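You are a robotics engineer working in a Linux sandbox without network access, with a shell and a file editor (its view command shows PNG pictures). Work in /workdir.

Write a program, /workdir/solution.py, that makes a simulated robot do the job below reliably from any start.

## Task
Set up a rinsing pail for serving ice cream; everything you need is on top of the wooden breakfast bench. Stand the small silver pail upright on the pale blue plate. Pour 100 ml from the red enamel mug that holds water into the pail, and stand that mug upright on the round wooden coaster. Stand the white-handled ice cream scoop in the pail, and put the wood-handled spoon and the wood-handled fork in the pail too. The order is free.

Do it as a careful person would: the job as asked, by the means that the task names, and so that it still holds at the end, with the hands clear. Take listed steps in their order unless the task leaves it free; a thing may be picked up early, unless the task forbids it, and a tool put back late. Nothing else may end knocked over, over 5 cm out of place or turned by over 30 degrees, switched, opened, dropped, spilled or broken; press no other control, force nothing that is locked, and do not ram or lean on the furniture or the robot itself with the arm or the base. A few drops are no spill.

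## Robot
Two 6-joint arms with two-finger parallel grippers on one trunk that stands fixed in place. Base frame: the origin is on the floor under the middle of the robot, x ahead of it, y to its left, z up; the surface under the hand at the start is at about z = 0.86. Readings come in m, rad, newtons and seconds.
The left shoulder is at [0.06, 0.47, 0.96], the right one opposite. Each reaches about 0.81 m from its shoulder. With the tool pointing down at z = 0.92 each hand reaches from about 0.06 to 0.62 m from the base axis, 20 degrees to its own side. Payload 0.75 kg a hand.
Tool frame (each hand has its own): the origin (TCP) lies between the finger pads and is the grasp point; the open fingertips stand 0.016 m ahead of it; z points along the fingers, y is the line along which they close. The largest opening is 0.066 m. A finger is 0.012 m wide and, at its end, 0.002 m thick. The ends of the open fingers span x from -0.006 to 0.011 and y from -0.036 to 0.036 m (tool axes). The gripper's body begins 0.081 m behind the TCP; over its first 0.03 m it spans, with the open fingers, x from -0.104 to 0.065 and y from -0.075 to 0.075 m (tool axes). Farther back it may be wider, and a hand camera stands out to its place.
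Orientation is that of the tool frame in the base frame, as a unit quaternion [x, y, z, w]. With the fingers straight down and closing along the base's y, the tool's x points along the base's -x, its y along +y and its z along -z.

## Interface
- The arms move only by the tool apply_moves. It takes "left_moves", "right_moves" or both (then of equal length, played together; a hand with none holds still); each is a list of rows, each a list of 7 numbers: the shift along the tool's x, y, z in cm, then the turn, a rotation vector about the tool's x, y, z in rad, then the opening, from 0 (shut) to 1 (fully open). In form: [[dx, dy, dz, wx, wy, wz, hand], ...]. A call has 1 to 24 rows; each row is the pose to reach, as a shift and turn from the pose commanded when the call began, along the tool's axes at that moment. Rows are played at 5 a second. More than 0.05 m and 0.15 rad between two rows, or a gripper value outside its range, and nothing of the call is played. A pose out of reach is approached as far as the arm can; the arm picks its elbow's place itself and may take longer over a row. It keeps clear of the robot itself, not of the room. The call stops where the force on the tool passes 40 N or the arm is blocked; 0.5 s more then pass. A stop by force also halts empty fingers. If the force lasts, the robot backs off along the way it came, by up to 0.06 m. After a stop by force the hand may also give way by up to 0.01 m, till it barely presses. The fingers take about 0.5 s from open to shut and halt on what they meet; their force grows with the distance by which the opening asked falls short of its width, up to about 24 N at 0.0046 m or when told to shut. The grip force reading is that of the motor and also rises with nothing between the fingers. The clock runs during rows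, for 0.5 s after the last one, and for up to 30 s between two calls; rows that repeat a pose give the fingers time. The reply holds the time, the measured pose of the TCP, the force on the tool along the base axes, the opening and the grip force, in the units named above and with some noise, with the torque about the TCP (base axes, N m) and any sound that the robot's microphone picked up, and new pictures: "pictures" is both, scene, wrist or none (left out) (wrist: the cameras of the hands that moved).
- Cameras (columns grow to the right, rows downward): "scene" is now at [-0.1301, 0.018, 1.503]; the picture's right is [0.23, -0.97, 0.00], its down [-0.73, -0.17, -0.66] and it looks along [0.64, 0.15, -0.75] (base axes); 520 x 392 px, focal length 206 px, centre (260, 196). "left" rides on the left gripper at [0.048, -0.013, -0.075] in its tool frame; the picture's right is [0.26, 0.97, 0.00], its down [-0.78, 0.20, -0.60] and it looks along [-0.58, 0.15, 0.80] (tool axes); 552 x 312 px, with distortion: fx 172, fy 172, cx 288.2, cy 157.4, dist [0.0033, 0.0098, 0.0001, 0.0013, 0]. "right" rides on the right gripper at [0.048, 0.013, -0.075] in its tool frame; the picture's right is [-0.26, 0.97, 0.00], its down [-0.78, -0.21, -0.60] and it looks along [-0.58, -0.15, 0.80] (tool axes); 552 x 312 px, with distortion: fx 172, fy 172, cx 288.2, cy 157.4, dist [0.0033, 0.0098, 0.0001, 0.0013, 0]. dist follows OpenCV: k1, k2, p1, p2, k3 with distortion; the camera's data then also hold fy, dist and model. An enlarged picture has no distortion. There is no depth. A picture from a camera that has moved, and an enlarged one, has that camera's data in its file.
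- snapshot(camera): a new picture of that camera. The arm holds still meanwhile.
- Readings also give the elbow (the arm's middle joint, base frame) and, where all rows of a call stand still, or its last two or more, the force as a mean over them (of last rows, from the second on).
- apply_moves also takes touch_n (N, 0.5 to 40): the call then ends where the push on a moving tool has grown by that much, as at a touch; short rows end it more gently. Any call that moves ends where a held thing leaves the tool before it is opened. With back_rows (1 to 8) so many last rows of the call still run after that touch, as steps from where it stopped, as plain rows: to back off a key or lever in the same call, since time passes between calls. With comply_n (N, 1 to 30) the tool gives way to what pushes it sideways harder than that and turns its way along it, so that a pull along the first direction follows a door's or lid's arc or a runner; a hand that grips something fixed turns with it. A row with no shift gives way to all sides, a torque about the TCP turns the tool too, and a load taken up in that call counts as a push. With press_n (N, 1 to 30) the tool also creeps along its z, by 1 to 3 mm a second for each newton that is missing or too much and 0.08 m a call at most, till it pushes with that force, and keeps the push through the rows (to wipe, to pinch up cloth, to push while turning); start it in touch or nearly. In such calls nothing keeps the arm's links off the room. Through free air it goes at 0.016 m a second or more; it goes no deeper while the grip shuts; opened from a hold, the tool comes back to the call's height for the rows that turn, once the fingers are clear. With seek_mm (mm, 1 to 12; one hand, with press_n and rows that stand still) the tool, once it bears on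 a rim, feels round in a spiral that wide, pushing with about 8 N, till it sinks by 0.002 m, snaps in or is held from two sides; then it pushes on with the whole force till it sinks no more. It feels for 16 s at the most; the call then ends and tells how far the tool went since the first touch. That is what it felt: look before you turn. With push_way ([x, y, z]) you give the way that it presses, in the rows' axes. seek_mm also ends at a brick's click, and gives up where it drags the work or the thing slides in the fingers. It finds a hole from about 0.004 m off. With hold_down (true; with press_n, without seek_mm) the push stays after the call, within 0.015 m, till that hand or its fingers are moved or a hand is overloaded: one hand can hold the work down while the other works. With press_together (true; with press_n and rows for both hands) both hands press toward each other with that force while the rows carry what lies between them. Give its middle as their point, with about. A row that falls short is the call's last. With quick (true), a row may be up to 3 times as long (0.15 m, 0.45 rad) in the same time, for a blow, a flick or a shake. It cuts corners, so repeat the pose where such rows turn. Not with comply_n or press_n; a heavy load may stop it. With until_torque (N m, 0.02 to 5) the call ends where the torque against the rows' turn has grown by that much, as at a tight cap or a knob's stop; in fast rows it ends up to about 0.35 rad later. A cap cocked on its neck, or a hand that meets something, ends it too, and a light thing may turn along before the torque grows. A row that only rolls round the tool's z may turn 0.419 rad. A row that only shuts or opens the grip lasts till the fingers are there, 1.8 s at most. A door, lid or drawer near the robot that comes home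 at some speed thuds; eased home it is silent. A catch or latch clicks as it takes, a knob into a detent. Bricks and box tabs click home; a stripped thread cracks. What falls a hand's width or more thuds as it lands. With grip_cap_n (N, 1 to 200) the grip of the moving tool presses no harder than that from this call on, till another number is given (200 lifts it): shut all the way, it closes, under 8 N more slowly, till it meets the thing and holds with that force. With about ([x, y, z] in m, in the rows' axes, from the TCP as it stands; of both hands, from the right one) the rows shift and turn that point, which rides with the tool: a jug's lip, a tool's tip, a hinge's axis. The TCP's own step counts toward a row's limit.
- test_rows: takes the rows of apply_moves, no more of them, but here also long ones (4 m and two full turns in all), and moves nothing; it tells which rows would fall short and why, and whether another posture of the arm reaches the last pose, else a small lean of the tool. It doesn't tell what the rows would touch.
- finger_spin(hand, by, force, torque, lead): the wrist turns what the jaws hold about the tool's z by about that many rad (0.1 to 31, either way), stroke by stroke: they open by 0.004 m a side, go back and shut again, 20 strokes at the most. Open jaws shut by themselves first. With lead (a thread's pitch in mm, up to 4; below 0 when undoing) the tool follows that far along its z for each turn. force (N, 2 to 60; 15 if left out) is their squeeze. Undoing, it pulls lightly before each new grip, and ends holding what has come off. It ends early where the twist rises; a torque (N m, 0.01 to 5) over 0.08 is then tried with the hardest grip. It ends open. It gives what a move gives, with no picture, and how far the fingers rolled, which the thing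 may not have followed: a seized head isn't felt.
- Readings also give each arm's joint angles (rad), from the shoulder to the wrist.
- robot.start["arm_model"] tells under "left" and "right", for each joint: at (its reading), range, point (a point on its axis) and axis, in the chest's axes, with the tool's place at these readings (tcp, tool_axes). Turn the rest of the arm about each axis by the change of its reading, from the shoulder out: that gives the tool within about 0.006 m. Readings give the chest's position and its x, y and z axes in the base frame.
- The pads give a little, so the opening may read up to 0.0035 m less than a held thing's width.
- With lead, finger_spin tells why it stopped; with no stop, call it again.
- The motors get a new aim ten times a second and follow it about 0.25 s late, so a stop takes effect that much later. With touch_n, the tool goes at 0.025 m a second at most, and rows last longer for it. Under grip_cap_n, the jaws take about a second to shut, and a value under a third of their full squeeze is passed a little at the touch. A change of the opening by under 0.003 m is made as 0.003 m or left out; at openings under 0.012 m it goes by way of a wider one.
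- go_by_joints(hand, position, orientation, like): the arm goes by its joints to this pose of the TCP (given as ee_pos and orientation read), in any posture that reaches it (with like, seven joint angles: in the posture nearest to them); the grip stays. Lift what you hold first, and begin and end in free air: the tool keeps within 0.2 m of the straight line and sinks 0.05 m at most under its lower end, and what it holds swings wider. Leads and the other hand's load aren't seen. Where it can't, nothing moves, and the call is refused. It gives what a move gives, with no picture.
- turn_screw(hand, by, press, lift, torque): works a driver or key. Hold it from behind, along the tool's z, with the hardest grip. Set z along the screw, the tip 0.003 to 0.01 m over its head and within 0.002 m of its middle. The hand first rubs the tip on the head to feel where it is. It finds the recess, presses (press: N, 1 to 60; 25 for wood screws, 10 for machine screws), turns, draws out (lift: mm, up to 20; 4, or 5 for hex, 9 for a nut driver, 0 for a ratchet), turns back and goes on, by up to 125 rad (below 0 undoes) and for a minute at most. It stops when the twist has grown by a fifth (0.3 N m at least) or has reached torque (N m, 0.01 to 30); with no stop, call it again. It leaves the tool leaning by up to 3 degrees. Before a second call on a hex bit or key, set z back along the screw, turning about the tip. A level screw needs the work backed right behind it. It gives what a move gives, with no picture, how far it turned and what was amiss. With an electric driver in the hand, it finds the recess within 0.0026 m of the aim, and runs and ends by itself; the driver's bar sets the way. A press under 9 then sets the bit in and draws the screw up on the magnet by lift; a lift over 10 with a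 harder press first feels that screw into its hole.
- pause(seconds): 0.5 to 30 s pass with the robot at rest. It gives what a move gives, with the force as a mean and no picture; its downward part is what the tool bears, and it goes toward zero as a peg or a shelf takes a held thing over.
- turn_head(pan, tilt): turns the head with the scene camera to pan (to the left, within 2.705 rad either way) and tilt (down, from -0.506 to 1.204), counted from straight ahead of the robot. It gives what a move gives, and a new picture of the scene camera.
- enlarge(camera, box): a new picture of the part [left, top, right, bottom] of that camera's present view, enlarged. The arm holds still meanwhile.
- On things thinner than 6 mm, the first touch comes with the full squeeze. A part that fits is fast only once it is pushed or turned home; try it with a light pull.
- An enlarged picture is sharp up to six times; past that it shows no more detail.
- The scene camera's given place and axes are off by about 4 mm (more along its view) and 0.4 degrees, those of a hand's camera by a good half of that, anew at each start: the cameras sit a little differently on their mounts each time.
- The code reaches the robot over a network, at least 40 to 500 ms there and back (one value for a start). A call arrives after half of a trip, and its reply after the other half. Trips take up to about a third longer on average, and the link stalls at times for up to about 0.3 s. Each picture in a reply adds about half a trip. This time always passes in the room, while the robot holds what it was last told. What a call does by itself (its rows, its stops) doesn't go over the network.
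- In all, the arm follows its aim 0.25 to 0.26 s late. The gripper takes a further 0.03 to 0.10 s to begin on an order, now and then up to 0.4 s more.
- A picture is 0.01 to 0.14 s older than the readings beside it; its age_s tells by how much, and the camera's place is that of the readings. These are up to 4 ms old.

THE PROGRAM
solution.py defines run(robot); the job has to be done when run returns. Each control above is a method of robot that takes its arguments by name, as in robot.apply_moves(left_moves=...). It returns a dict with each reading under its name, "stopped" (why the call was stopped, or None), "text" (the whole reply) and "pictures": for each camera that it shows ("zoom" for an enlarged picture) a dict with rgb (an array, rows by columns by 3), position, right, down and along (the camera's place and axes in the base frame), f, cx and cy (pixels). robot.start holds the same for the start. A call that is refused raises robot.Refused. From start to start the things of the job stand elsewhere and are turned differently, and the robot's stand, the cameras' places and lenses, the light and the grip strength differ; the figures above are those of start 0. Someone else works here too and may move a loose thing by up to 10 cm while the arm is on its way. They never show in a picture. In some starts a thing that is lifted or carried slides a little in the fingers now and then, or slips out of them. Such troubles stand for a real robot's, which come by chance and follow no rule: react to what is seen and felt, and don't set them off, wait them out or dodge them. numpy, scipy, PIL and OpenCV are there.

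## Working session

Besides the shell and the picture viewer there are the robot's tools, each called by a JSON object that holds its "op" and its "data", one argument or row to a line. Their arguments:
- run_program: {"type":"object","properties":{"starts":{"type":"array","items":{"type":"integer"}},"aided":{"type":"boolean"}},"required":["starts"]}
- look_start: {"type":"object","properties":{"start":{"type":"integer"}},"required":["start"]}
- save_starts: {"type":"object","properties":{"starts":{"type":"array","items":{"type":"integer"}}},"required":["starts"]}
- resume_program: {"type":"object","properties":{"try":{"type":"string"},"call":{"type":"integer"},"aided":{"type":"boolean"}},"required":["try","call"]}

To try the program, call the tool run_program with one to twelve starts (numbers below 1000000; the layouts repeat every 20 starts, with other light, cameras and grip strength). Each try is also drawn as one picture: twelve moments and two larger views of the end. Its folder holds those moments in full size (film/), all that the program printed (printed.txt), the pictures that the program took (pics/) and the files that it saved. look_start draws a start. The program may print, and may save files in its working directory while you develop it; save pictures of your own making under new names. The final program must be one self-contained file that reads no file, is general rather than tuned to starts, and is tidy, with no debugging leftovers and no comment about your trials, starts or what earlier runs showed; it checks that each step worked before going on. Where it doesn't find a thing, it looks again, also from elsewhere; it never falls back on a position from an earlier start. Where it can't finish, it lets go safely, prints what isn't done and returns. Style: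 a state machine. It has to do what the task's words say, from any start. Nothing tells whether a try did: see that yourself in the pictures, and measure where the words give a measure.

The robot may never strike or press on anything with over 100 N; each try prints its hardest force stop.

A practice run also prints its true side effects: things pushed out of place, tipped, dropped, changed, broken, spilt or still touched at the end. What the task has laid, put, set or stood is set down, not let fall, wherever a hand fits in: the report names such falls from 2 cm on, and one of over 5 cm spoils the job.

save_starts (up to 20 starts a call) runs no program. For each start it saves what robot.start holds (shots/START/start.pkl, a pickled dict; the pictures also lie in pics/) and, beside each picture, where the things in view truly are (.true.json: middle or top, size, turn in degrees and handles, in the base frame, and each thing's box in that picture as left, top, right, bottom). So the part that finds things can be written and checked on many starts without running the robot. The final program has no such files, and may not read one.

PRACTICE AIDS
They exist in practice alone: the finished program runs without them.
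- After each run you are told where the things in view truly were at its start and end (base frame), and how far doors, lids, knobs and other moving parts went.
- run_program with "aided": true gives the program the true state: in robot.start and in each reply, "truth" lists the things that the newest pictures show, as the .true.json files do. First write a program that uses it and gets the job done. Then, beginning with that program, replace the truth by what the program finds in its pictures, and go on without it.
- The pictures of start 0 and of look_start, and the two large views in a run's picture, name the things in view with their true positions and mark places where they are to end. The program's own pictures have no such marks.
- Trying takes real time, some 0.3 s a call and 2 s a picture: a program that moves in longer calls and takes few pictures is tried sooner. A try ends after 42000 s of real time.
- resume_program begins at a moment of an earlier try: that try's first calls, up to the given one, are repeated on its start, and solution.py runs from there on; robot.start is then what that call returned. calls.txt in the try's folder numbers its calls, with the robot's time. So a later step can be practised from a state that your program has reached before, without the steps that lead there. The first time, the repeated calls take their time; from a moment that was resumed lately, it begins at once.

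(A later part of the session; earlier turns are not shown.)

```bash
cd /workdir && ls && wc -l src/*.py && cat exp/final_run.py && cat dev/mk.sh
```

```text
__pycache__
dev
exp
pics
runs
shots
solution.py
src
src_run028
src_run031
start0
  158 src/a_head.py
  105 src/b_view.py
  148 src/c_arm.py
  171 src/d_eyes.py
   77 src/e_find.py
  306 src/f_things.py
  210 src/g_plan.py
  385 src/h_job.py
 1560 total


def run(robot):
    Job(robot).run()
#!/bin/bash
# usage: mk.sh files...  -> solution.py
cd /workdir; cat "$@" > solution.py; python3 -m py_compile solution.py
```

```bash
cd /workdir && cat src/a_head.py src/b_view.py src/c_arm.py src/d_eyes.py
```

```text
"""Sets up a rinsing pail: pail on the plate, 100 ml into it, mug on the coaster, utensils into the pail.

Job, at the end of this file, is the state machine. Lengths are in m and angles in rad, in the robot's base frame.
"""

import collections
import copy
import functools
import itertools
import math

import cv2
import numpy as np
from scipy.optimize import least_squares
from scipy.spatial import cKDTree
from scipy.spatial.transform import Rotation

BENCH_Z = 0.86
WANTED_ML, TOLERANCE_ML = 100.0, 8.0
FINGERTIP = 0.016
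UP = np.array([0.0, 0.0, 1.0])
LEVEL = np.array([1.0, 1.0, 0.0])


# ---------------------------------------------------------------- geometry

def unit(v):
    return v / np.linalg.norm(v, axis=-1, keepdims=True)


def rot(vector):
    return Rotation.from_rotvec(vector).as_matrix()


def rotvec(matrix):
    return Rotation.from_matrix(matrix).as_rotvec()


def rot_x(angle):
    return rot(np.multiply.outer(angle, [1.0, 0.0, 0.0]))


def rot_y(angle):
    return rot(np.multiply.outer(angle, [0.0, 1.0, 0.0]))


def rot_z(angle):
    return rot(np.multiply.outer(angle, UP))


def heading(angle):
    return np.stack([np.cos(angle), np.sin(angle), np.zeros_like(angle)], -1)


def bearing(v):
    return np.arctan2(v[..., 1], v[..., 0])


def apart(a, b):
    """The level distance between two points."""
    return np.linalg.norm((a - b) * LEVEL, axis=-1)


def all_round(count):
    return np.linspace(0, 2 * math.pi, count, endpoint=False)


def ring(radius, count=48, z=0.0):
    return radius * heading(all_round(count)) + z * UP


def combinations(*choices):
    return np.array(list(itertools.product(*choices)))


def first(pair):
    return pair[0]


class Pose:
    """A rigid transform, or a batch of them: position p and rotation matrix R."""

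    def __init__(self, p=(0.0, 0.0, 0.0), R=np.eye(3)):
        p, R = np.asarray(p, float), np.asarray(R, float)
        self.p, self.R = p + 0 * R[..., 0], R + 0 * p[..., None]

    def __matmul__(self, other):
        return Pose(self.p + (self.R @ other.p[..., None])[..., 0], self.R @ other.R)

    def __getitem__(self, index):
        return Pose(self.p[index], self.R[index])

    def inverse(self):
        return Pose(R=self.R.swapaxes(-1, -2)) @ Pose(-self.p)

    def map(self, points):
        return np.asarray(points) @ self.R.swapaxes(-1, -2) + (self.p[:, None] if self.p.ndim > 1 else self.p)

    def shifted(self, by):
        return Pose(self.p + by, self.R)

    def backed(self, distance):
        return self @ Pose(-distance * UP)

    def turned(self, R, about):
        return Pose(about, R) @ self.shifted(-about)

    def toward(self, other, share):
        turn = rotvec(self.R.T @ other.R)
        return Pose(self.p + np.multiply.outer(share, other.p - self.p), self.R @ rot(np.multiply.outer(share, turn)))

    def gap(self, other):
        """The distance and the angle to another pose."""
        turn = rotvec(self.R.swapaxes(-1, -2) @ other.R)
        return np.linalg.norm([other.p - self.p, turn], axis=-1).T


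class Chain:
    """Closed-form kinematics of one six-joint arm, for one posture or a batch."""

    UPPER, FORE, HAND, CRANK = 0.3058, 0.300, 0.200, 0.196
    LOW = np.array([-3.054, -1.815, 0.035, -3.054, -1.833, -3.054])
    HIGH = np.array([3.054, 1.222, 3.107, 3.054, 2.199, 3.054])
    EASY_ELBOW = 1.1  # in a straighter arm, the joints' friction reads as a great force

    def __init__(self, side, mount_error=np.zeros(6)):
        s = -1.0 if side == "left" else 1.0
        self.shoulder = np.array([0.06, -0.47 * s, 0.96]) + mount_error[:3]
        self.mount = rot(mount_error[3:])
        self.mirror = np.array([s, 1, 1, s, 1, s])

    def forward(self, joints):
        q = (joints * self.mirror).T
        waist = self.mount @ rot_z(q[0])
        upper, fore = waist @ rot_y(q[1] + self.CRANK), waist @ rot_y(q[1] + q[2])
        R = fore @ rot_z(q[3]) @ rot_y(q[4]) @ rot_z(q[5])
        return Pose(self.shoulder + (self.UPPER * upper + self.FORE * fore + self.HAND * R)[..., 2], R)

    def inverse(self, pose):
        """The joints for a pose; a pose that is too far gives the stretched arm."""
        w = (pose.backed(self.HAND).p - self.shoulder) @ self.mount
        cosine = ((w ** 2).sum(-1) - self.UPPER ** 2 - self.FORE ** 2) / (2 * self.UPPER * self.FORE)
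        bend = np.arccos(np.clip(cosine, -1, 1))
        upper = np.arccos(unit(w)[..., 2]) - np.arctan2(self.FORE * np.sin(bend), self.UPPER + self.FORE * np.cos(bend))
        M = (self.mount @ rot_z(bearing(w)) @ rot_y(upper + bend)).swapaxes(-1, -2) @ pose.R
        q = [bearing(w), upper - self.CRANK, bend + self.CRANK, bearing(M[..., 2]),
             np.arccos(np.clip(M[..., 2, 2], -1, 1)), np.arctan2(M[..., 2, 1], -M[..., 2, 0])]
        return np.array(q).T * self.mirror

    def room(self, joints):
        """How far, in rad, a posture is from joint ends, stretched arm, straight wrist and hand on forearm."""
        q = joints.T
        return np.min([np.minimum(joints - self.LOW, self.HIGH - joints).min(-1) - 0.03, q[2] - self.CRANK - 0.15,
                       q[4] - 0.15, np.maximum(1.65 - q[4], 2.4 - np.abs(q[5]))], 0)


class Setback(Exception):
    """A step did not go as planned."""


# ---------------------------------------------------------------- pictures

class View:
    """One picture with its camera model, and for each pixel how far nothing known blocks the sight."""

    FAR = 9.0

    def __init__(self, picture):
        self.rgb = np.ascontiguousarray(picture["rgb"], np.uint8)
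        u, _, vt = np.linalg.svd(np.array([picture["right"], picture["down"], picture["along"]], float).T)
        self.pose = self.given = Pose(picture["position"], u @ vt)
        self.f = float(picture["f"])
        self.centre = np.array([picture["cx"], picture["cy"]], float) - 0.5
        self.size = np.array(self.rgb.shape[1::-1])
        self.sight = np.full(self.rgb.shape[:2], self.FAR, np.float32)
        if picture.get("dist") is not None:
            K = np.array([[self.f, 0, self.centre[0]], [0, self.f, self.centre[1]], [0, 0, 1]])
            self.rgb, sight = (cv2.undistort(image, K, np.array(picture["dist"])) for image in (self.rgb, self.sight))
            self.sight = cv2.erode(sight, disc(3))

    def colours(self):
        return Colours(self.rgb)

    def project(self, points):
        c = (np.asarray(points) - self.pose.p) @ self.pose.R
        return self.centre + self.f * c[..., :2] / np.maximum(c[..., 2:], 1e-4)

    def rays(self, pixels):
        xy = (np.asarray(pixels, float) - self.centre) / self.f
        return np.concatenate([xy, np.ones(xy.shape[:-1] + (1,))], -1) @ self.pose.R.T

    def at_height(self, pixels, z):
        d = self.rays(pixels)
        return self.pose.p + d * (z - self.pose.p[2]) / d[..., 2:]

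    def sample(self, image, pixels, mode=cv2.INTER_LINEAR):
        uv = np.clip(pixels, -1e4, 1e4).astype(np.float32).reshape(len(pixels), -1, 2)
        values = cv2.remap(image, uv, None, mode, borderMode=cv2.BORDER_REPLICATE)
        return values.reshape(pixels.shape[:-1] + image.shape[2:])

    def at(self, image, points):
        """The values of an image of this view at points in space."""
        return self.sample(image, self.project(points))

    def sees(self, points):
        pixels = self.project(points)
        free = self.sample(self.sight, pixels, cv2.INTER_NEAREST) > (points - self.pose.p) @ self.pose.R[:, 2]
        return free & np.all((pixels >= 1) & (pixels <= self.size - 2), -1)

    def behind(self, cloud, radius):
        """The same view, with the sight blocked by balls of that radius."""
        view = copy.copy(self)
        view.colours, blocked = self.colours, np.full_like(self.sight, self.FAR)
        depths, pixels = (cloud - self.pose.p) @ self.pose.R[:, 2], np.rint(self.project(cloud)).astype(int)
        for i in np.argsort(-depths)[:np.sum(depths > 0.025)]:
            cv2.circle(blocked, pixels[i].tolist(), round(self.f * radius / depths[i]), depths[i], -1)
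        view.sight = np.minimum(self.sight, blocked)
        return view


def stitch(views):
    """Joins enlarged pictures taken from one camera pose; the middle of each counts most."""
    whole = copy.copy(views[0])
    corners = np.concatenate([whole.f / view.f * ([(0, 0), view.size] - view.centre) for view in views])
    whole.centre, whole.size = -corners.min(0), np.ptp(corners, axis=0).astype(int)
    offsets = np.stack(np.meshgrid(*map(np.arange, whole.size)), -1) - whole.centre
    total, weights = 0.0, 1e-6
    for view in views:
        pixels = view.centre + offsets * view.f / whole.f
        weight = np.maximum(np.minimum(pixels, view.size - 1 - pixels).min(-1, keepdims=True), 0)
        total, weights = total + weight * view.sample(view.rgb, pixels), weights + weight
    whole.rgb = np.rint(total / weights).astype(np.uint8)
    whole.sight = np.float32(whole.FAR) * (weights[..., 0] > 2)
    return whole


class Grid:
    """A level raster over the bench; rows run along x and columns along y."""

    def __init__(self, x0, x1, y0, y1, step):
        self.origin, self.step = np.array([x0, y0]), step
        self.shape = (int(round((x1 - x0) / step)), int(round((y1 - y0) / step)))

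    def place(self, row, column, z):
        row, column = np.broadcast_arrays(row, column)
        return np.stack([self.origin[0] + row * self.step, self.origin[1] + column * self.step,
                         np.full(row.shape, z)], -1)

    def points(self, z):
        return self.place(np.arange(self.shape[0])[:, None], np.arange(self.shape[1])[None], z)

    def plan(self, view, z):
        """The picture as seen from straight above at height z, and where it is valid."""
        return view.at(view.rgb, self.points(z)), view.sees(self.points(z))


def blur(image, sigma):
    return cv2.GaussianBlur(image.astype(np.float32), (0, 0), sigma)


def disc(radius):
    return cv2.getStructuringElement(cv2.MORPH_ELLIPSE, (2 * radius + 1,) * 2)


# ---------------------------------------------------------------- moving

HAND_BOXES = [((-0.035, -0.075, -0.11), (0.035, 0.075, -0.081)), ((-0.035, -0.04, -0.23), (0.035, 0.04, -0.12)),
              ((-0.104, -0.025, -0.15), (-0.045, 0.025, -0.095)), ((0.04, -0.035, -0.13), (0.07, 0.035, -0.068))]
HAND_CORNERS = np.concatenate([combinations(*zip(*box)) for box in HAND_BOXES])


def hand_cloud(gap, fineness=1):
    """Points on fingers, rail, body and camera mounts, in the tool's frame."""
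    back, x, y, side = combinations(np.linspace(0, 0.096, 13 * fineness), np.linspace(-1, 1, 2 * fineness + 1),
                                    np.linspace(0, 1, fineness + 1), (-1, 1)).T
    parts = [np.c_[x * (0.006 + np.minimum(0.014, (0.2 + 0.1 * x) * back)),
                   side * (gap / 2 + y * np.minimum(0.032, 0.002 + 0.55 * back)), FINGERTIP - back]]
    for low, high in HAND_BOXES:
        box = combinations(*(np.linspace(a, b, fineness * round((b - a) / 0.018) + 1) for a, b in zip(low, high)))
        parts.append(box[((box == low) | (box == high)).any(1)])
    return np.concatenate(parts)


class Arm:
    """Moves one arm in true coordinates, making up for its joints' offsets and friction."""

    PARK = np.array([-1.35, -0.17, 1.28, 0.0, 2.03, 0.0])
    MAX_GAP, EMPTY_GAP = 0.066, 0.0012

    def __init__(self, robot, side):
        self.robot, self.side = robot, side
        self.chain = self.nominal = Chain(side)
        self.offsets, self.lead, self.trim = np.zeros((3, 6))
        self.loaded, self.least_gap = False, -1.0
        self.read(robot.start)
        self.command = self.nominal.forward(self.reading)
        self.opening = min(1.0, self.gap / self.MAX_GAP)

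    @property
    def joints(self):
        return self.reading + self.offsets

    @property
    def pose(self):
        return self.chain.forward(self.joints)

    def read(self, reply):
        self.reading = np.delete(np.array(reply[self.side + "_joint angles"], float), 2)
        self.gap, self.elbow = reply[self.side + "_finger_gap"], reply[self.side + "_elbow"]

    def blocking(self, view):
        """The view with this arm blocking the sight."""
        links = np.linspace(self.elbow, [self.chain.shoulder, self.pose.backed(Chain.HAND).p], 12).reshape(-1, 3)
        return view.behind(self.pose.map(hand_cloud(self.gap, 3)), 0.0045).behind(links, 0.045)

    def wait(self, seconds):
        self.read(self.robot.pause(seconds=seconds))

    def solve(self, pose):
        joints = self.chain.inverse(pose)
        if self.chain.room(joints).min() < -0.02:
            raise Setback("a pose is out of the %s arm's reach" % self.side)
        return joints

    def jump(self, joints):
        """Lets the robot go to a posture by itself, which also fixes the commanded pose anew."""
        target = self.nominal.forward(joints - self.offsets)
        reply = self.robot.go_by_joints(
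            hand=self.side, position=target.p.tolist(), like=np.insert(joints, 2, 0.0).tolist(),
            orientation=Rotation.from_matrix(target.R).as_quat().tolist())
        self.read(reply)
        self.lead, self.trim = np.zeros((2, 6))
        self.command = self.nominal.forward(self.reading) if reply["stopped"] else target
        if reply["stopped"]:
            raise Setback(reply["stopped"])

    def play(self, poses):
        """Plays one call of commanded poses, and checks that it ran through and that the grip still holds."""
        steps = [self.command.inverse() @ pose for pose in poses]
        rows = [np.r_[100 * step.p, rotvec(step.R), self.opening].tolist() for step in steps]
        reply = self.robot.apply_moves(**{self.side + "_moves": rows})
        self.read(reply)
        if reply["stopped"] or "as far as the arm can" in reply["text"]:
            measured = self.nominal.forward(self.reading)
            way = [a.toward(b, t) for a, b in zip([self.command] + poses, poses) for t in np.linspace(0, 1, 9)]
            on_way = min(way, key=lambda pose: pose.gap(measured) @ (1.0, 0.1))
            self.command = on_way if "on the row's line" in reply["text"] else measured
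            raise Setback(reply["stopped"] or "the %s arm fell short" % self.side)
        self.command = poses[-1]
        if self.gap < self.least_gap:
            raise Setback("the %s hand is losing its hold" % self.side)

    def lead_limits(self, joints):
        """How far past its aim each joint has to be sent when it turns down, and when it turns up."""
        reach = Chain.UPPER * math.sin(joints[1] + Chain.CRANK) + Chain.FORE * math.sin(joints[1] + joints[2])
        sag = self.loaded * np.array([0, 0.01, 0.004, 0, 0, 0])
        return ([-0.004, -0.005 - 0.08 * reach, -0.017, -0.005, -0.004, -0.004] - sag,
                [0.003, -0.002, 0.0, 0.004, 0.007, 0.004] - sag / 2)

    def follow(self, curve, speed=0.15, turn=0.5):
        """Follows curve(t), true joints for t from 0 to 1, easing in and out."""
        times = np.linspace(0, 1, 61)
        poses = self.chain.forward(curve(times))
        rows = np.r_[0, np.cumsum(5 * (poses[:-1].gap(poses[1:]) / (speed, turn)).max(1) + 1e-6)]
        calls = math.ceil(rows[-1] / 21)
        count = math.ceil(rows[-1] / calls) + 2
        pace = np.minimum(np.minimum(np.arange(1, count + 1), np.arange(count, 0, -1)), 3)
        for call in range(calls):
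            path = curve(np.interp((call + np.r_[0, np.cumsum(pace)] / pace.sum()) / calls * rows[-1], rows, times))
            commands = []
            for joints, step in zip(path[1:], np.diff(path, axis=0)):
                self.lead = np.clip(self.lead + np.clip(12 * step, -0.02, 0.02), *self.lead_limits(joints))
                self.trim = self.trim * math.exp(-np.abs(step).max() / 0.2)
                commands.append(self.nominal.forward(joints - self.offsets + self.lead + self.trim))
            self.play(commands)

    def line(self, target, hold=Pose(), **options):
        """Goes to a pose so that the tool, or what it holds, moves straight."""
        start = self.pose @ hold
        self.follow(lambda t: self.solve(start.toward(target @ hold, t) @ hold.inverse()), **options)

    def swing(self, joints, arch=0.0, **options):
        self.follow(functools.partial(arched, self.joints, joints, arch), **options)

    def settle(self, target, within=0.003):
        """Works off what the soft joints have left of the way to a pose in free air."""
        for attempt in range(3):
            if np.all(self.pose.gap(target) < (within, 8 * within)):
                return
            self.trim = np.clip(self.trim + 0.4 * attempt * (self.solve(target) - self.joints), -0.03, 0.03)
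            self.line(target)

    def land(self, target, beyond):
        """Sinks in small steps to a pose and past it, till something bears the tool. True if so."""
        for height in np.arange(self.pose.p[2] - target.p[2] - 0.003, -beyond, -0.003):
            self.line(target.shifted(height * UP), speed=0.03)
            above = self.pose.p[2] - target.p[2]
            if above - height > 0.005:
                self.play([self.command.shifted((above - height - 0.002) * UP)])
                return True
        return False

    def grip(self, gap, rows=2):
        self.opening = min(1.0, gap / self.MAX_GAP)
        self.play([self.command] * rows)


def arched(start, end, arch, t):
    """Postures between two others, with the shoulder raised by up to arch rad on the way."""
    return start + np.outer(t, end - start) - np.outer(np.sin(math.pi * t), [0, arch, 0, 0, 0, 0])


# ---------------------------------------------------------------- looking and calibrating

def wood_grain(rgb, valid):
    """The bench's grain with even contrast, and where there is wood to show it."""
    red, green, blue = np.moveaxis(blur(rgb, 1.0), -1, 0)
    wood = valid & (red > 70) & (red > 1.15 * blue) & (green > blue) & (green > 0.5 * red)
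    wood = cv2.erode(wood.astype(np.uint8), disc(3)).astype(np.float32)
    shade = np.log(rgb[..., 1:].mean(-1) + 10) * wood
    fine, coarse = (blur(shade, s) / (blur(wood, s) + 1e-4) for s in (1.0, 3.5))
    detail = (fine - coarse) * wood
    return (detail / np.sqrt(blur(detail ** 2, 6) + 0.004 ** 2)).astype(np.float32), wood


def match_patches(reference, grain, wood, reach, half=18):
    """Cells of one grain picture and the cells of the reference that look the same."""
    pairs, edge = [], half + reach
    for r in range(edge, grain.shape[0] - edge, 14):
        for c in range(edge, grain.shape[1] - edge, 14):
            patch = np.s_[r - half:r + half + 1, c - half:c + half + 1]
            if wood[patch].mean() < 0.75:
                continue
            s = cv2.matchTemplate(reference[r - edge:r + edge + 1, c - edge:c + edge + 1], grain[patch], cv2.TM_CCORR)
            i, j = np.unravel_index(s.argmax(), s.shape)
            if s[i, j] > 0.3 * grain[patch].size and 0 < i < 2 * reach and 0 < j < 2 * reach:
                pairs.append((r, c, r + i - reach + vertex(*s[i - 1:i + 2, j]),
                              c + j - reach + vertex(*s[i, j - 1:j + 2])))
    return np.array(pairs).reshape(-1, 4).T


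def vertex(before, peak, after):
    """Where the parabola through three evenly spaced values has its top."""
    return 0.5 * (after - before) / np.maximum(2 * peak - before - after, 1e-9)


def on_bench(camera, rays):
    d = rays @ camera.R.T
    return (camera.p + d * (BENCH_Z - camera.p[2]) / d[:, 2:])[:, :2]


def nudge(pose, error):
    return pose @ Pose(error[..., :3], rot(error[..., 3:]))


class Eyes:
    """Takes pictures, and calibrates cameras and joints by the wood grain that all cameras see."""

    HEAD = (0.2, 0.9)
    POSTURES = np.array([[-0.15, -0.05, 1.55, -0.45, 1.95, -1.25], [0.95, -0.8, 2.35, -0.9, 1.35, -1.0],
                         [1.0, 0.35, 1.15, -0.75, 1.95, -1.95], [0.7, 0.1, 1.6, 0.95, 0.9, 1.3],
                         [-0.15, -0.05, 1.5, 0.15, 2.0, 0.85]])
    SCENE_SPREAD = [0.004, 0.004, 0.01, 0.005, 0.005, 0.005]
    JOINT_SPREAD = [0.012, 0.005, 0.008, 0.035, 0.022, 0.045]
    HAND_SPREAD = [0.002, 0.002, 0.003, 0.003, 0.003, 0.003]
    MOUNT_SPREAD = [0.002, 0.002, 0.001, 0.005, 0.005, 0.001]
    SPREAD = np.array(SCENE_SPREAD + 2 * (JOINT_SPREAD + HAND_SPREAD + MOUNT_SPREAD))
    PART = {"left": slice(6, 24), "right": slice(24, 42)}

    def __init__(self, robot, arms):
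        self.robot, self.arms = robot, arms
        self.errors = np.zeros(len(self.SPREAD))
        self.ties, self.bench, self.frame = [], None, None
        self.random = np.random.default_rng(0)

    def scene_view(self, picture):
        view = View(picture)
        view.pose = nudge(view.given, self.errors[:6])
        return view

    def hand_camera(self, arm, reading, given, errors):
        offsets, camera, mount = errors[self.PART[arm.side]].reshape(3, 6)
        tool = Chain(arm.side, mount).forward(reading + offsets)
        return nudge(tool @ arm.nominal.forward(reading).inverse() @ given, camera)

    def enlarged(self, camera, frame, point, focal):
        half = frame.size / 2 * frame.f / focal
        middle = np.clip(frame.project(point), half, frame.size - half)
        return self.robot.enlarge(camera=camera, box=np.r_[middle - half, middle + half].tolist())["pictures"]["zoom"]

    def hand_view(self, arm, point=None, focal=None):
        """A picture of a hand's camera; enlarged to that focal length round a point if one is given."""
        arm.wait(0.5)
        view = View(self.robot.snapshot(camera=arm.side)["pictures"][arm.side])
        view.pose = self.hand_camera(arm, arm.reading, view.given, self.errors)
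        if focal:
            view = View(self.enlarged(arm.side, view, point, focal))
            view.pose = self.hand_camera(arm, arm.reading, view.given, self.errors)
        return view

    def turn_head(self, pan, tilt):
        self.frame = self.scene_view(self.robot.turn_head(pan=pan, tilt=tilt)["pictures"]["scene"])

    def close_up(self, point, focal):
        """A picture of the scene camera, enlarged to that focal length round a point."""
        return self.scene_view(self.enlarged("scene", self.frame, point, focal))

    def survey(self):
        """One wide, sharp picture of the bench as far as the arms reach."""
        return stitch([self.close_up([0.385, y, BENCH_Z], 760) for y in (0.6, 0.22, -0.1, -0.4)])

    def unblocked(self, view):
        """The view without what the arms hide."""
        return self.arms[0].blocking(self.arms[1].blocking(view))

    def lookouts(self, arm, point):
        """Tool poses from which the hand's camera looks down on a point past the fingers, and how aslant it looks."""
        start = self.robot.start
        tool = Pose(start[arm.side + "_ee_pos"], Rotation.from_quat(start[arm.side + "_orientation"]).as_matrix())
        side, tilt, roll = combinations(all_round(12), (0.1, 0.3, 0.5, 0.7), all_round(12)).T
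        camera = Pose(point, rot_z(side) @ rot_y(math.pi - tilt) @ rot_z(roll)) @ Pose(-0.3 * UP, rot_x(-0.38))
        return camera @ View(start["pictures"][arm.side]).pose.inverse() @ tool, tilt

    def tie_points(self, view, tcp):
        """Rays of a hand picture and the places on the surveyed bench that they show."""
        ahead = view.at_height(view.project(tcp), BENCH_Z) - tcp
        x, y = tcp[:2] + 0.7 * np.clip(ahead[:2], -0.1, 0.1)
        grid = Grid(x - 0.17, x + 0.17, y - 0.2, y + 0.2, 0.001)
        reference = wood_grain(*grid.plan(self.bench, BENCH_Z))[0]
        given, error, spread = view.pose, np.zeros(6), np.repeat([0.012, 0.06], 3)

        def moved(e):
            return given.turned(rot(e[3:]), tcp).shifted(e[:3])

        def miss(e):
            return (on_bench(moved(e), rays) - places[:, :2]) / (0.0006, 0.0012)

        for reach in (36, 8, 3):
            r, c, true_r, true_c = match_patches(reference, *wood_grain(*grid.plan(view, BENCH_Z)), reach)
            if len(r) < 25:
                return None
            rays = (grid.place(r, c, BENCH_Z) - view.pose.p) @ view.pose.R
            places = grid.place(true_r, true_c, BENCH_Z)
            if not error.any():
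                now = miss(error)
                slope = np.stack([(miss(1e-5 * e) - now) / 1e-5 for e in np.eye(6)], -1)
                guesses = []
                for trio in self.random.integers(len(r), size=(400, 3)):
                    J = slope[trio].reshape(-1, 6)
                    guesses.append(-np.linalg.solve(J.T @ J + np.diag(4 / spread ** 2), J.T @ now[trio].ravel()))
                error = max(guesses, key=lambda e: np.exp(-(miss(e) ** 2).sum(1) / 18).sum())
            error = least_squares(lambda e: np.r_[miss(e).ravel(), e / spread], error, loss="cauchy",
                                  f_scale=1.5, x_scale=spread).x
            view.pose = moved(error)
        good = np.flatnonzero(np.linalg.norm(miss(error), axis=1) < 2)
        if len(good) < max(35, 0.85 * len(rays)):
            return None
        good = self.random.permutation(good)[:40]
        return rays[good], places[good]

    def calibrate(self, arm):
        """Adds what a hand's camera sees now to the calibration. False if it saw too little wood."""
        view = self.hand_view(arm)
        points = self.tie_points(view, arm.pose.p)
        if points is None:
            return False
        scene, (rays, places) = self.bench, points
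        self.ties.append((arm, arm.reading, view.given, rays, scene.given, scene.pose.inverse().map(places)))

        def misses(errors):
            parts = [on_bench(self.hand_camera(a, reading, hand, errors), hand_rays)
                     - on_bench(nudge(head, errors[:6]), head_rays)
                     for a, reading, hand, hand_rays, head, head_rays in self.ties]
            return np.r_[np.concatenate(parts).ravel() / 0.0012, errors / self.SPREAD]

        self.errors = least_squares(misses, self.errors, x_scale=self.SPREAD, loss="soft_l1", f_scale=3, max_nfev=12).x
        for each in self.arms:
            each.offsets, _, mount = self.errors[self.PART[each.side]].reshape(3, 6)
            each.chain = Chain(each.side, mount)
        scene.pose = nudge(scene.given, self.errors[:6])
        return True
```

```bash
cd /workdir && cat src/h_job.py
```

```text
# ---------------------------------------------------------------- the job

class World:
    """Where the things were last seen."""

    AREA = (0.12, 0.64, -0.6, 0.8)

    def __init__(self):
        self.mats = self.plate, self.coaster = [Plate(), Coaster()]
        self.vessels = self.pail, self.mug = [Pail(), Mug()]
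        self.utensils = make_utensils()
        self.things = self.mats + self.vessels + self.utensils
        self.front, self.back = np.inf, 0.0

    def ground(self, points):
        """The height of what bears a thing at these points."""
        mats = [mat.height * (apart(points, mat.top) < mat.radius) for mat in self.mats if mat.pose]
        return sum(mats, np.full(points.shape[:-1], BENCH_Z))

    def space(self, *left_out):
        return Space([thing for thing in self.things if thing.pose and thing not in left_out], self.back)

    def without_others(self, thing, view):
        """The view without what other things hide. In the pail they shift, so only those sought earlier count."""
        later = self.things[self.things.index(thing):]
        for other in [self.plate] + self.vessels + self.utensils:
            if other.pose and other is not thing and not (thing.inside and other.inside and other in later):
                view = other.hiding(view)
        return view

    def locate(self, thing, view, area=AREA):
        """Looks for a thing in a picture and notes where it is. False if it is not there."""
        view = self.without_others(thing, view)
        found, enough = False, thing.enough
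        if thing.inside:
            score, pose = thing.match_inside(view, self.pail)
            enough = max(1.2 * enough, score + 0.1)
            if score > 0.72 * thing.enough:
                thing.pose, found = pose, True
                view = thing.hiding(view)
        elif thing in self.mats and thing.pose:
            found = any(vessel.pose and apart(vessel.top, thing.top) < thing.radius for vessel in self.vessels)
        if thing.pose:
            area = (area[0], min(area[1], self.back + 0.02), *area[2:])
        score, pose = thing.match(view, area, self.ground)
        if score >= enough and not (found and apart(pose.p, thing.pose.p) < 0.009):
            if not thing.pose:
                self.note_extent(pose.map(thing.cloud)[:, 0])
            thing.pose, found = pose, True
        return found

    def note_extent(self, x):
        """Where the job's things were laid out, the bench is free; the other things stand behind them."""
        self.front, self.back = min(self.front, x.mean()), max(self.back, x.max() + 0.015)

    def done(self, thing, goal):
        if thing.hollow and thing.pose and goal.pose:
            return apart(thing.top, goal.top) < 0.3 * goal.radius
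        return thing.inside


class Job:
    """The state machine: each state is a method that returns the next one."""

    MOST_ATTEMPTS, MOST_SETBACKS = 7, 30

    def __init__(self, robot):
        self.robot = robot
        self.arms = Arm(robot, "left"), Arm(robot, "right")
        self.eyes, self.world = Eyes(robot, self.arms), World()
        world = self.world
        self.steps = [(world.pail, world.plate), (world.mug, world.coaster)] + [(u, world.pail) for u in world.utensils]
        self.errand, self.missing = None, list(world.things)
        self.attempts, self.setbacks = collections.Counter(), 0
        self.filling = self.content = self.surplus = None  # ml in the mug: at first, now, and to stay in it
        self.poured = self.check_is_due = False

    def run(self):
        state = self.prepare
        while state:
            try:
                state = state()
            except (Setback, self.robot.Refused) as trouble:
                print("Setback in %s: %s" % (state.__name__, trouble))
                state = self.recover

    # States

    def prepare(self):
        """Calibrates cameras and arms."""
        for arm in self.arms:
            arm.jump(arm.PARK)
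        self.eyes.turn_head(*self.eyes.HEAD)
        self.eyes.bench = self.eyes.survey()
        for arm in self.arms:
            usable = 0
            for posture in self.eyes.POSTURES:
                arm.swing(posture)
                usable += self.eyes.calibrate(arm)
            arm.jump(arm.PARK)
            if not usable:
                raise Setback("the %s camera could not be calibrated" % arm.side)
        return self.inspect

    def inspect(self):
        """Finds all things anew, which also shows whether the last step has worked."""
        self.errand, self.missing = None, sorted(self.world.things, key=lambda thing: thing.inside)
        for _ in range(2):
            if self.missing:
                self.eyes.bench = view = self.eyes.survey()
                self.missing = [thing for thing in self.missing if not self.world.locate(thing, view)]
        return self.search if self.missing else self.choose

    def search(self):
        """Looks for missing things through the hands' cameras."""
        world = self.world
        spots = [thing.middle for thing in self.missing if thing.pose]
        for spot in spots + [np.array([0.36, y, BENCH_Z]) for y in (0.5, 0.2, -0.05, -0.3)]:
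            if any(self.attempts[thing] < self.MOST_ATTEMPTS for thing in self.missing):
                view = self.look_down(spot, slant=0.0, focal=300)
                sought = [thing for thing in world.things if thing.inside or thing in self.missing]
                found = [thing for thing in sought if world.locate(thing, view, around(spot, 0.2))]
                self.missing = [thing for thing in self.missing if thing not in found]
        self.attempts.update(3 * self.missing)
        return self.choose

    def choose(self):
        """Plans the first open step that can be done."""
        world = self.world
        if self.check_is_due and world.done(world.mug, world.coaster):
            return self.check_pour
        for thing, goal in self.open_steps():
            if thing in self.missing or goal in self.missing or self.attempts[thing] >= self.MOST_ATTEMPTS:
                continue
            whim = 0.25 * self.attempts[thing]
            errand = (Errand if thing.hollow else Insertion)(thing, goal, world, self.arms).plan(whim)
            if errand.cost > 4.6:
                errand = min(errand, Relay(errand).plan(whim), key=lambda each: each.cost)
            if np.isfinite(errand.cost):
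                self.errand = errand
                self.attempts[thing] += 1
                return self.measure if thing is world.mug and self.filling is None else self.approach
        return self.finish

    def measure(self):
        """Reads the water level in the standing mug, through a hand's camera if the head's does not show it."""
        mug = self.world.mug
        view = self.eyes.close_up(mug.top, 2400)
        self.filling = self.content = mug.water(view, mug.refine(view, mug.pose)[1]) or self.gauge()
        if self.filling is None:
            raise Setback("the water level cannot be seen")
        self.surplus = self.filling - WANTED_ML
        return self.approach

    def check_pour(self):
        """Reads what is left in the mug; if that is too much, it has to be tilted again, and a little farther."""
        self.check_is_due = False
        self.content = self.gauge()
        if self.content and self.filling - self.content < WANTED_ML - TOLERANCE_ML:
            self.poured, self.surplus = False, self.surplus - TOLERANCE_ML / 3
        return self.choose

    def approach(self):
        """Brings the open hand over the thing and then round it, looking each time whether it is still there."""
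        errand = self.errand
        arm, thing = errand.arm, errand.thing
        arm.opening = thing.opening / arm.MAX_GAP
        self.travel(arm, errand.hover(errand.grasp))
        self.eyes.calibrate(arm)
        self.confirm(arm, thing)
        near = errand.hover(errand.grasp).toward(errand.grasp, 0.4 if thing.height > 0.015 else 0.65)
        arm.line(near, speed=0.06)
        arm.settle(near)
        self.confirm(arm, thing)
        if thing.height > 0.015:
            arm.line(errand.grasp, speed=0.04)
        else:
            arm.line(errand.grasp.shifted(0.006 * UP), speed=0.04)
            arm.land(errand.grasp, 0.013)
        if not thing.hollow:
            self.confirm(arm, thing)
        return self.take

    def take(self):
        """Shuts the fingers and lifts the thing."""
        errand = self.errand
        arm, thing, grasp = errand.arm, errand.thing, errand.grasp
        arm.grip(thing.wall + 0.009)
        arm.grip(0, 3)
        if not 0.55 * thing.wall < arm.gap < thing.wall + 0.007:
            raise Setback("the fingers have missed the %s" % thing.name)
        squeeze = grasp.R[:, 1] * (grasp.R[:, 1] @ (arm.pose.p - grasp.p))
        errand.hold = arm.pose.inverse() @ thing.pose.shifted(squeeze)
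        errand.held, arm.loaded, arm.least_gap = True, thing.hollow, min(0.7 * thing.wall, 0.92 * arm.gap)
        arm.line(arm.pose.shifted(0.025 * UP), speed=0.05)
        if not thing.hollow:
            arm.line(arm.pose.shifted(0.03 * UP), speed=0.07)
        return self.pour if self.pour_is_due() else self.carry

    def pour(self):
        """Tilts the mug over the pail until only the surplus stays in it."""
        mug, pour = self.world.mug, Pour(self.errand, self.world.pail)
        self.bear(pour.tool(0.0, pour.side))
        if self.has_moved(self.world.pail):
            return self.pour
        pour.run(mug.tilt_keeping(self.content) - 0.12, mug.tilt_keeping(self.surplus))
        self.content, self.poured, self.check_is_due = None, True, True
        return self.carry

    def carry(self):
        """Takes the thing to its goal and lowers it there."""
        errand = self.errand
        release = errand.release()
        self.bear(release.shifted(errand.entry(release @ errand.hold)))
        if self.has_moved(errand.goal):
            return self.carry
        if isinstance(errand, Insertion):
            self.insert(release)
        else:
            self.set_down(release)
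        return self.let_go

    def put_back(self):
        """Returns the thing to where it was taken from."""
        self.bear(self.errand.grasp.shifted(0.03 * UP))
        self.set_down(self.errand.grasp)
        return self.let_go

    def let_go(self):
        """Opens the hand and takes the arm out of the way."""
        errand = self.errand
        arm, thing = errand.arm, errand.thing
        errand.held, arm.loaded, arm.least_gap = False, False, -1.0
        if not arm.opening:
            arm.grip(thing.wall + 0.009)
        arm.grip(thing.opening)
        ways_out = [arm.pose.backed(0.05), arm.pose.shifted(0.04 * UP), arm.pose]
        arm.line(max(ways_out, key=lambda pose: min(0, arm.chain.room(arm.chain.inverse(pose)))), speed=0.06)
        self.park(arm)
        return self.inspect

    def recover(self):
        """Decides how to go on after a setback."""
        errand = self.errand
        self.setbacks += 1 if errand else 5
        if self.setbacks > self.MOST_SETBACKS and all(arm.opening for arm in self.arms):
            return self.finish
        if errand is None:
            return self.choose if self.world.back else self.prepare
        errand.setbacks += 1
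        arm = errand.arm
        if not errand.held or arm.gap < arm.EMPTY_GAP or errand.setbacks > 6:
            return self.let_go
        if arm.gap < arm.least_gap:
            arm.least_gap = arm.EMPTY_GAP
            errand.hold = errand.hold.shifted(0.022 * errand.thing.hollow * UP)
            if errand.thing is not self.world.pail:
                return self.put_back
        elif errand.setbacks < 2 and self.pour_is_due():
            return self.pour
        return self.carry if errand.setbacks < 4 else self.put_back

    def finish(self):
        """Tells what is not done."""
        undone = ["the %s is not %s the %s" % (thing.name, "on" if thing.hollow else "in", goal.name)
                  for thing, goal in self.steps if not self.world.done(thing, goal)]
        undone += ["the %s cannot be seen" % thing.name for thing in self.missing]
        if not self.poured:
            undone.append("the water is not poured in full")
        elif self.content is None:
            undone.append("the poured amount is not checked")
        elif self.filling - self.content > WANTED_ML + TOLERANCE_ML:
            undone.append("about %.0f ml were poured, which is too much" % (self.filling - self.content))
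        if undone:
            print("Not done: %s." % "; ".join(undone))
        else:
            print("The rinsing pail is set up, with about %.0f ml of water." % (self.filling - self.content))

    # Checks and motions that the states share

    def open_steps(self):
        return [(thing, goal) for thing, goal in self.steps
                if not self.world.done(thing, goal) or thing is self.world.mug and not self.poured]

    def pour_is_due(self):
        return self.errand.thing is self.world.mug and not self.poured and self.world.pail not in self.missing

    def confirm(self, arm, thing):
        """Makes sure through the hand's camera that a thing is where it was; less strictly with each attempt."""
        score, pose = thing.refine(arm.blocking(self.eyes.hand_view(arm)), thing.pose)
        shift = (self.errand.grasp.inverse() @ pose @ self.errand.hold.inverse()).p
        leeway = 0.8 + 0.2 * self.attempts[thing]
        if score * leeway < (0.6 if thing.hollow else 0.22) or np.linalg.norm(shift / (0.018, 0.011, 0.018)) > leeway:
            raise Setback("the %s has been moved" % thing.name)

    def has_moved(self, goal):
        """Looks past the arm and its load whether the goal has clearly left its place, and notes the new one."""
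        load = copy.copy(self.errand.thing)
        load.pose = self.errand.arm.pose @ self.errand.hold
        view = self.world.without_others(goal, load.hiding(self.eyes.unblocked(self.eyes.close_up(goal.middle, 800))))
        in_place = goal.score(view, goal.pose[None], 0.003)[0]
        score, pose = goal.match(view, around(goal.top, 0.12), self.world.ground)
        moved = apart(pose.p, goal.pose.p) > 0.009 and score > 1.4 * max(goal.enough, in_place)
        if moved:
            goal.pose = pose
        return moved

    def gauge(self):
        """The millilitres in the standing mug as a hand's camera sees them, or None."""
        mug = self.world.mug
        view = self.look_down(mug.top, slant=0.7, focal=700)
        score, pose = mug.match(view, around(mug.top, 0.03), self.world.ground)
        return mug.water(view, pose) if score > mug.enough else None

    def look_down(self, spot, slant, focal):
        """Fetches a picture of a spot with the nearer hand's camera, looking about slant rad off the vertical."""
        arm = min(self.arms, key=lambda each: apart(each.chain.shoulder, spot))
        tools, slants = self.eyes.lookouts(arm, spot)
        costs = strain(arm, tools) + self.world.space().cost(tools.map(hand_cloud(arm.MAX_GAP)))
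        if not np.isfinite(costs.min()):
            raise Setback("there is no place to look from")
        arm.opening = 1.0
        self.travel(arm, tools[np.argmin(costs + 8 * np.abs(slants - slant))])
        view = self.eyes.unblocked(self.eyes.hand_view(arm, spot, focal))
        self.park(arm)
        return view

    def travel(self, arm, target, load=np.zeros((0, 3)), left_out=None):
        """Swings an arm to a pose, in an arch high enough to clear what stands on the bench."""
        space, start, end = self.world.space(left_out), arm.joints, arm.solve(target)
        cloud, times = np.r_[hand_cloud(arm.gap), load], np.linspace(0, 1, 40)

        def shortfall(arch):
            points = arm.chain.forward(arched(start, end, arch, times)).map(cloud)
            free = np.minimum(space.clearance(points), points[..., 2].min(1) - BENCH_Z)
            free -= space.intrusion(points + (0.03, 0, -0.06))
            wanted = np.minimum(0.03, np.minimum(free[0] + 0.2 * times, free[-1] + 0.2 * (1 - times)) - 0.004)
            return max(0, (wanted - free).max()) + 0.002 * arch

        arm.swing(end, min(np.arange(0, 0.8, 0.1), key=shortfall))

    def park(self, arm):
        self.travel(arm, arm.chain.forward(arm.PARK + (0.1, 0, 0, 0, 0, 0)))
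        arm.jump(arm.PARK)

    def bear(self, target):
        """Brings the loaded tool to a pose; a vessel stays upright and goes just over what is in its way."""
        errand = self.errand
        arm, thing, hold = errand.arm, errand.thing, errand.hold
        if thing.hollow:
            space, start, end = self.world.space(thing), arm.pose @ hold, target @ hold
            for z in max(start.p[2], end.p[2]) + np.arange(0, 0.16, 0.005):
                lifted, arrived = (pose.shifted((z - pose.p[2]) * UP) for pose in (start, end))
                way = lifted.toward(arrived, np.linspace(0, 1, 20))
                if space.clearance(way.map(thing.cloud)).min() > errand.RISE - 0.002:
                    break
            arm.line(lifted @ hold.inverse(), hold, speed=0.07)
            arm.line(arrived @ hold.inverse(), hold, speed=0.08, turn=0.4)
            arm.line(target, speed=0.06)
        else:
            self.travel(arm, target, hold.map(thing.cloud), thing)
        arm.settle(target)

    def set_down(self, release):
        arm, thing = self.errand.arm, self.errand.thing
        arm.line(release.shifted(0.015 * UP), speed=0.04)
        arm.land(release, 0.03)
        thing.pose = release @ self.errand.hold

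    def insert(self, release):
        arm, thing = self.errand.arm, self.errand.thing
        above = arm.pose
        try:
            arm.line(release, speed=0.045)
            if arm.pose.p[2] > release.p[2] + 0.009 + 0.005 * self.errand.setbacks:
                raise Setback("the %s has met something in the pail" % thing.name)
        except Setback:
            if arm.gap > arm.least_gap:
                arm.line(above, speed=0.06)
            else:
                thing.pose = release @ self.errand.hold
            raise
        thing.pose = release @ self.errand.hold
```

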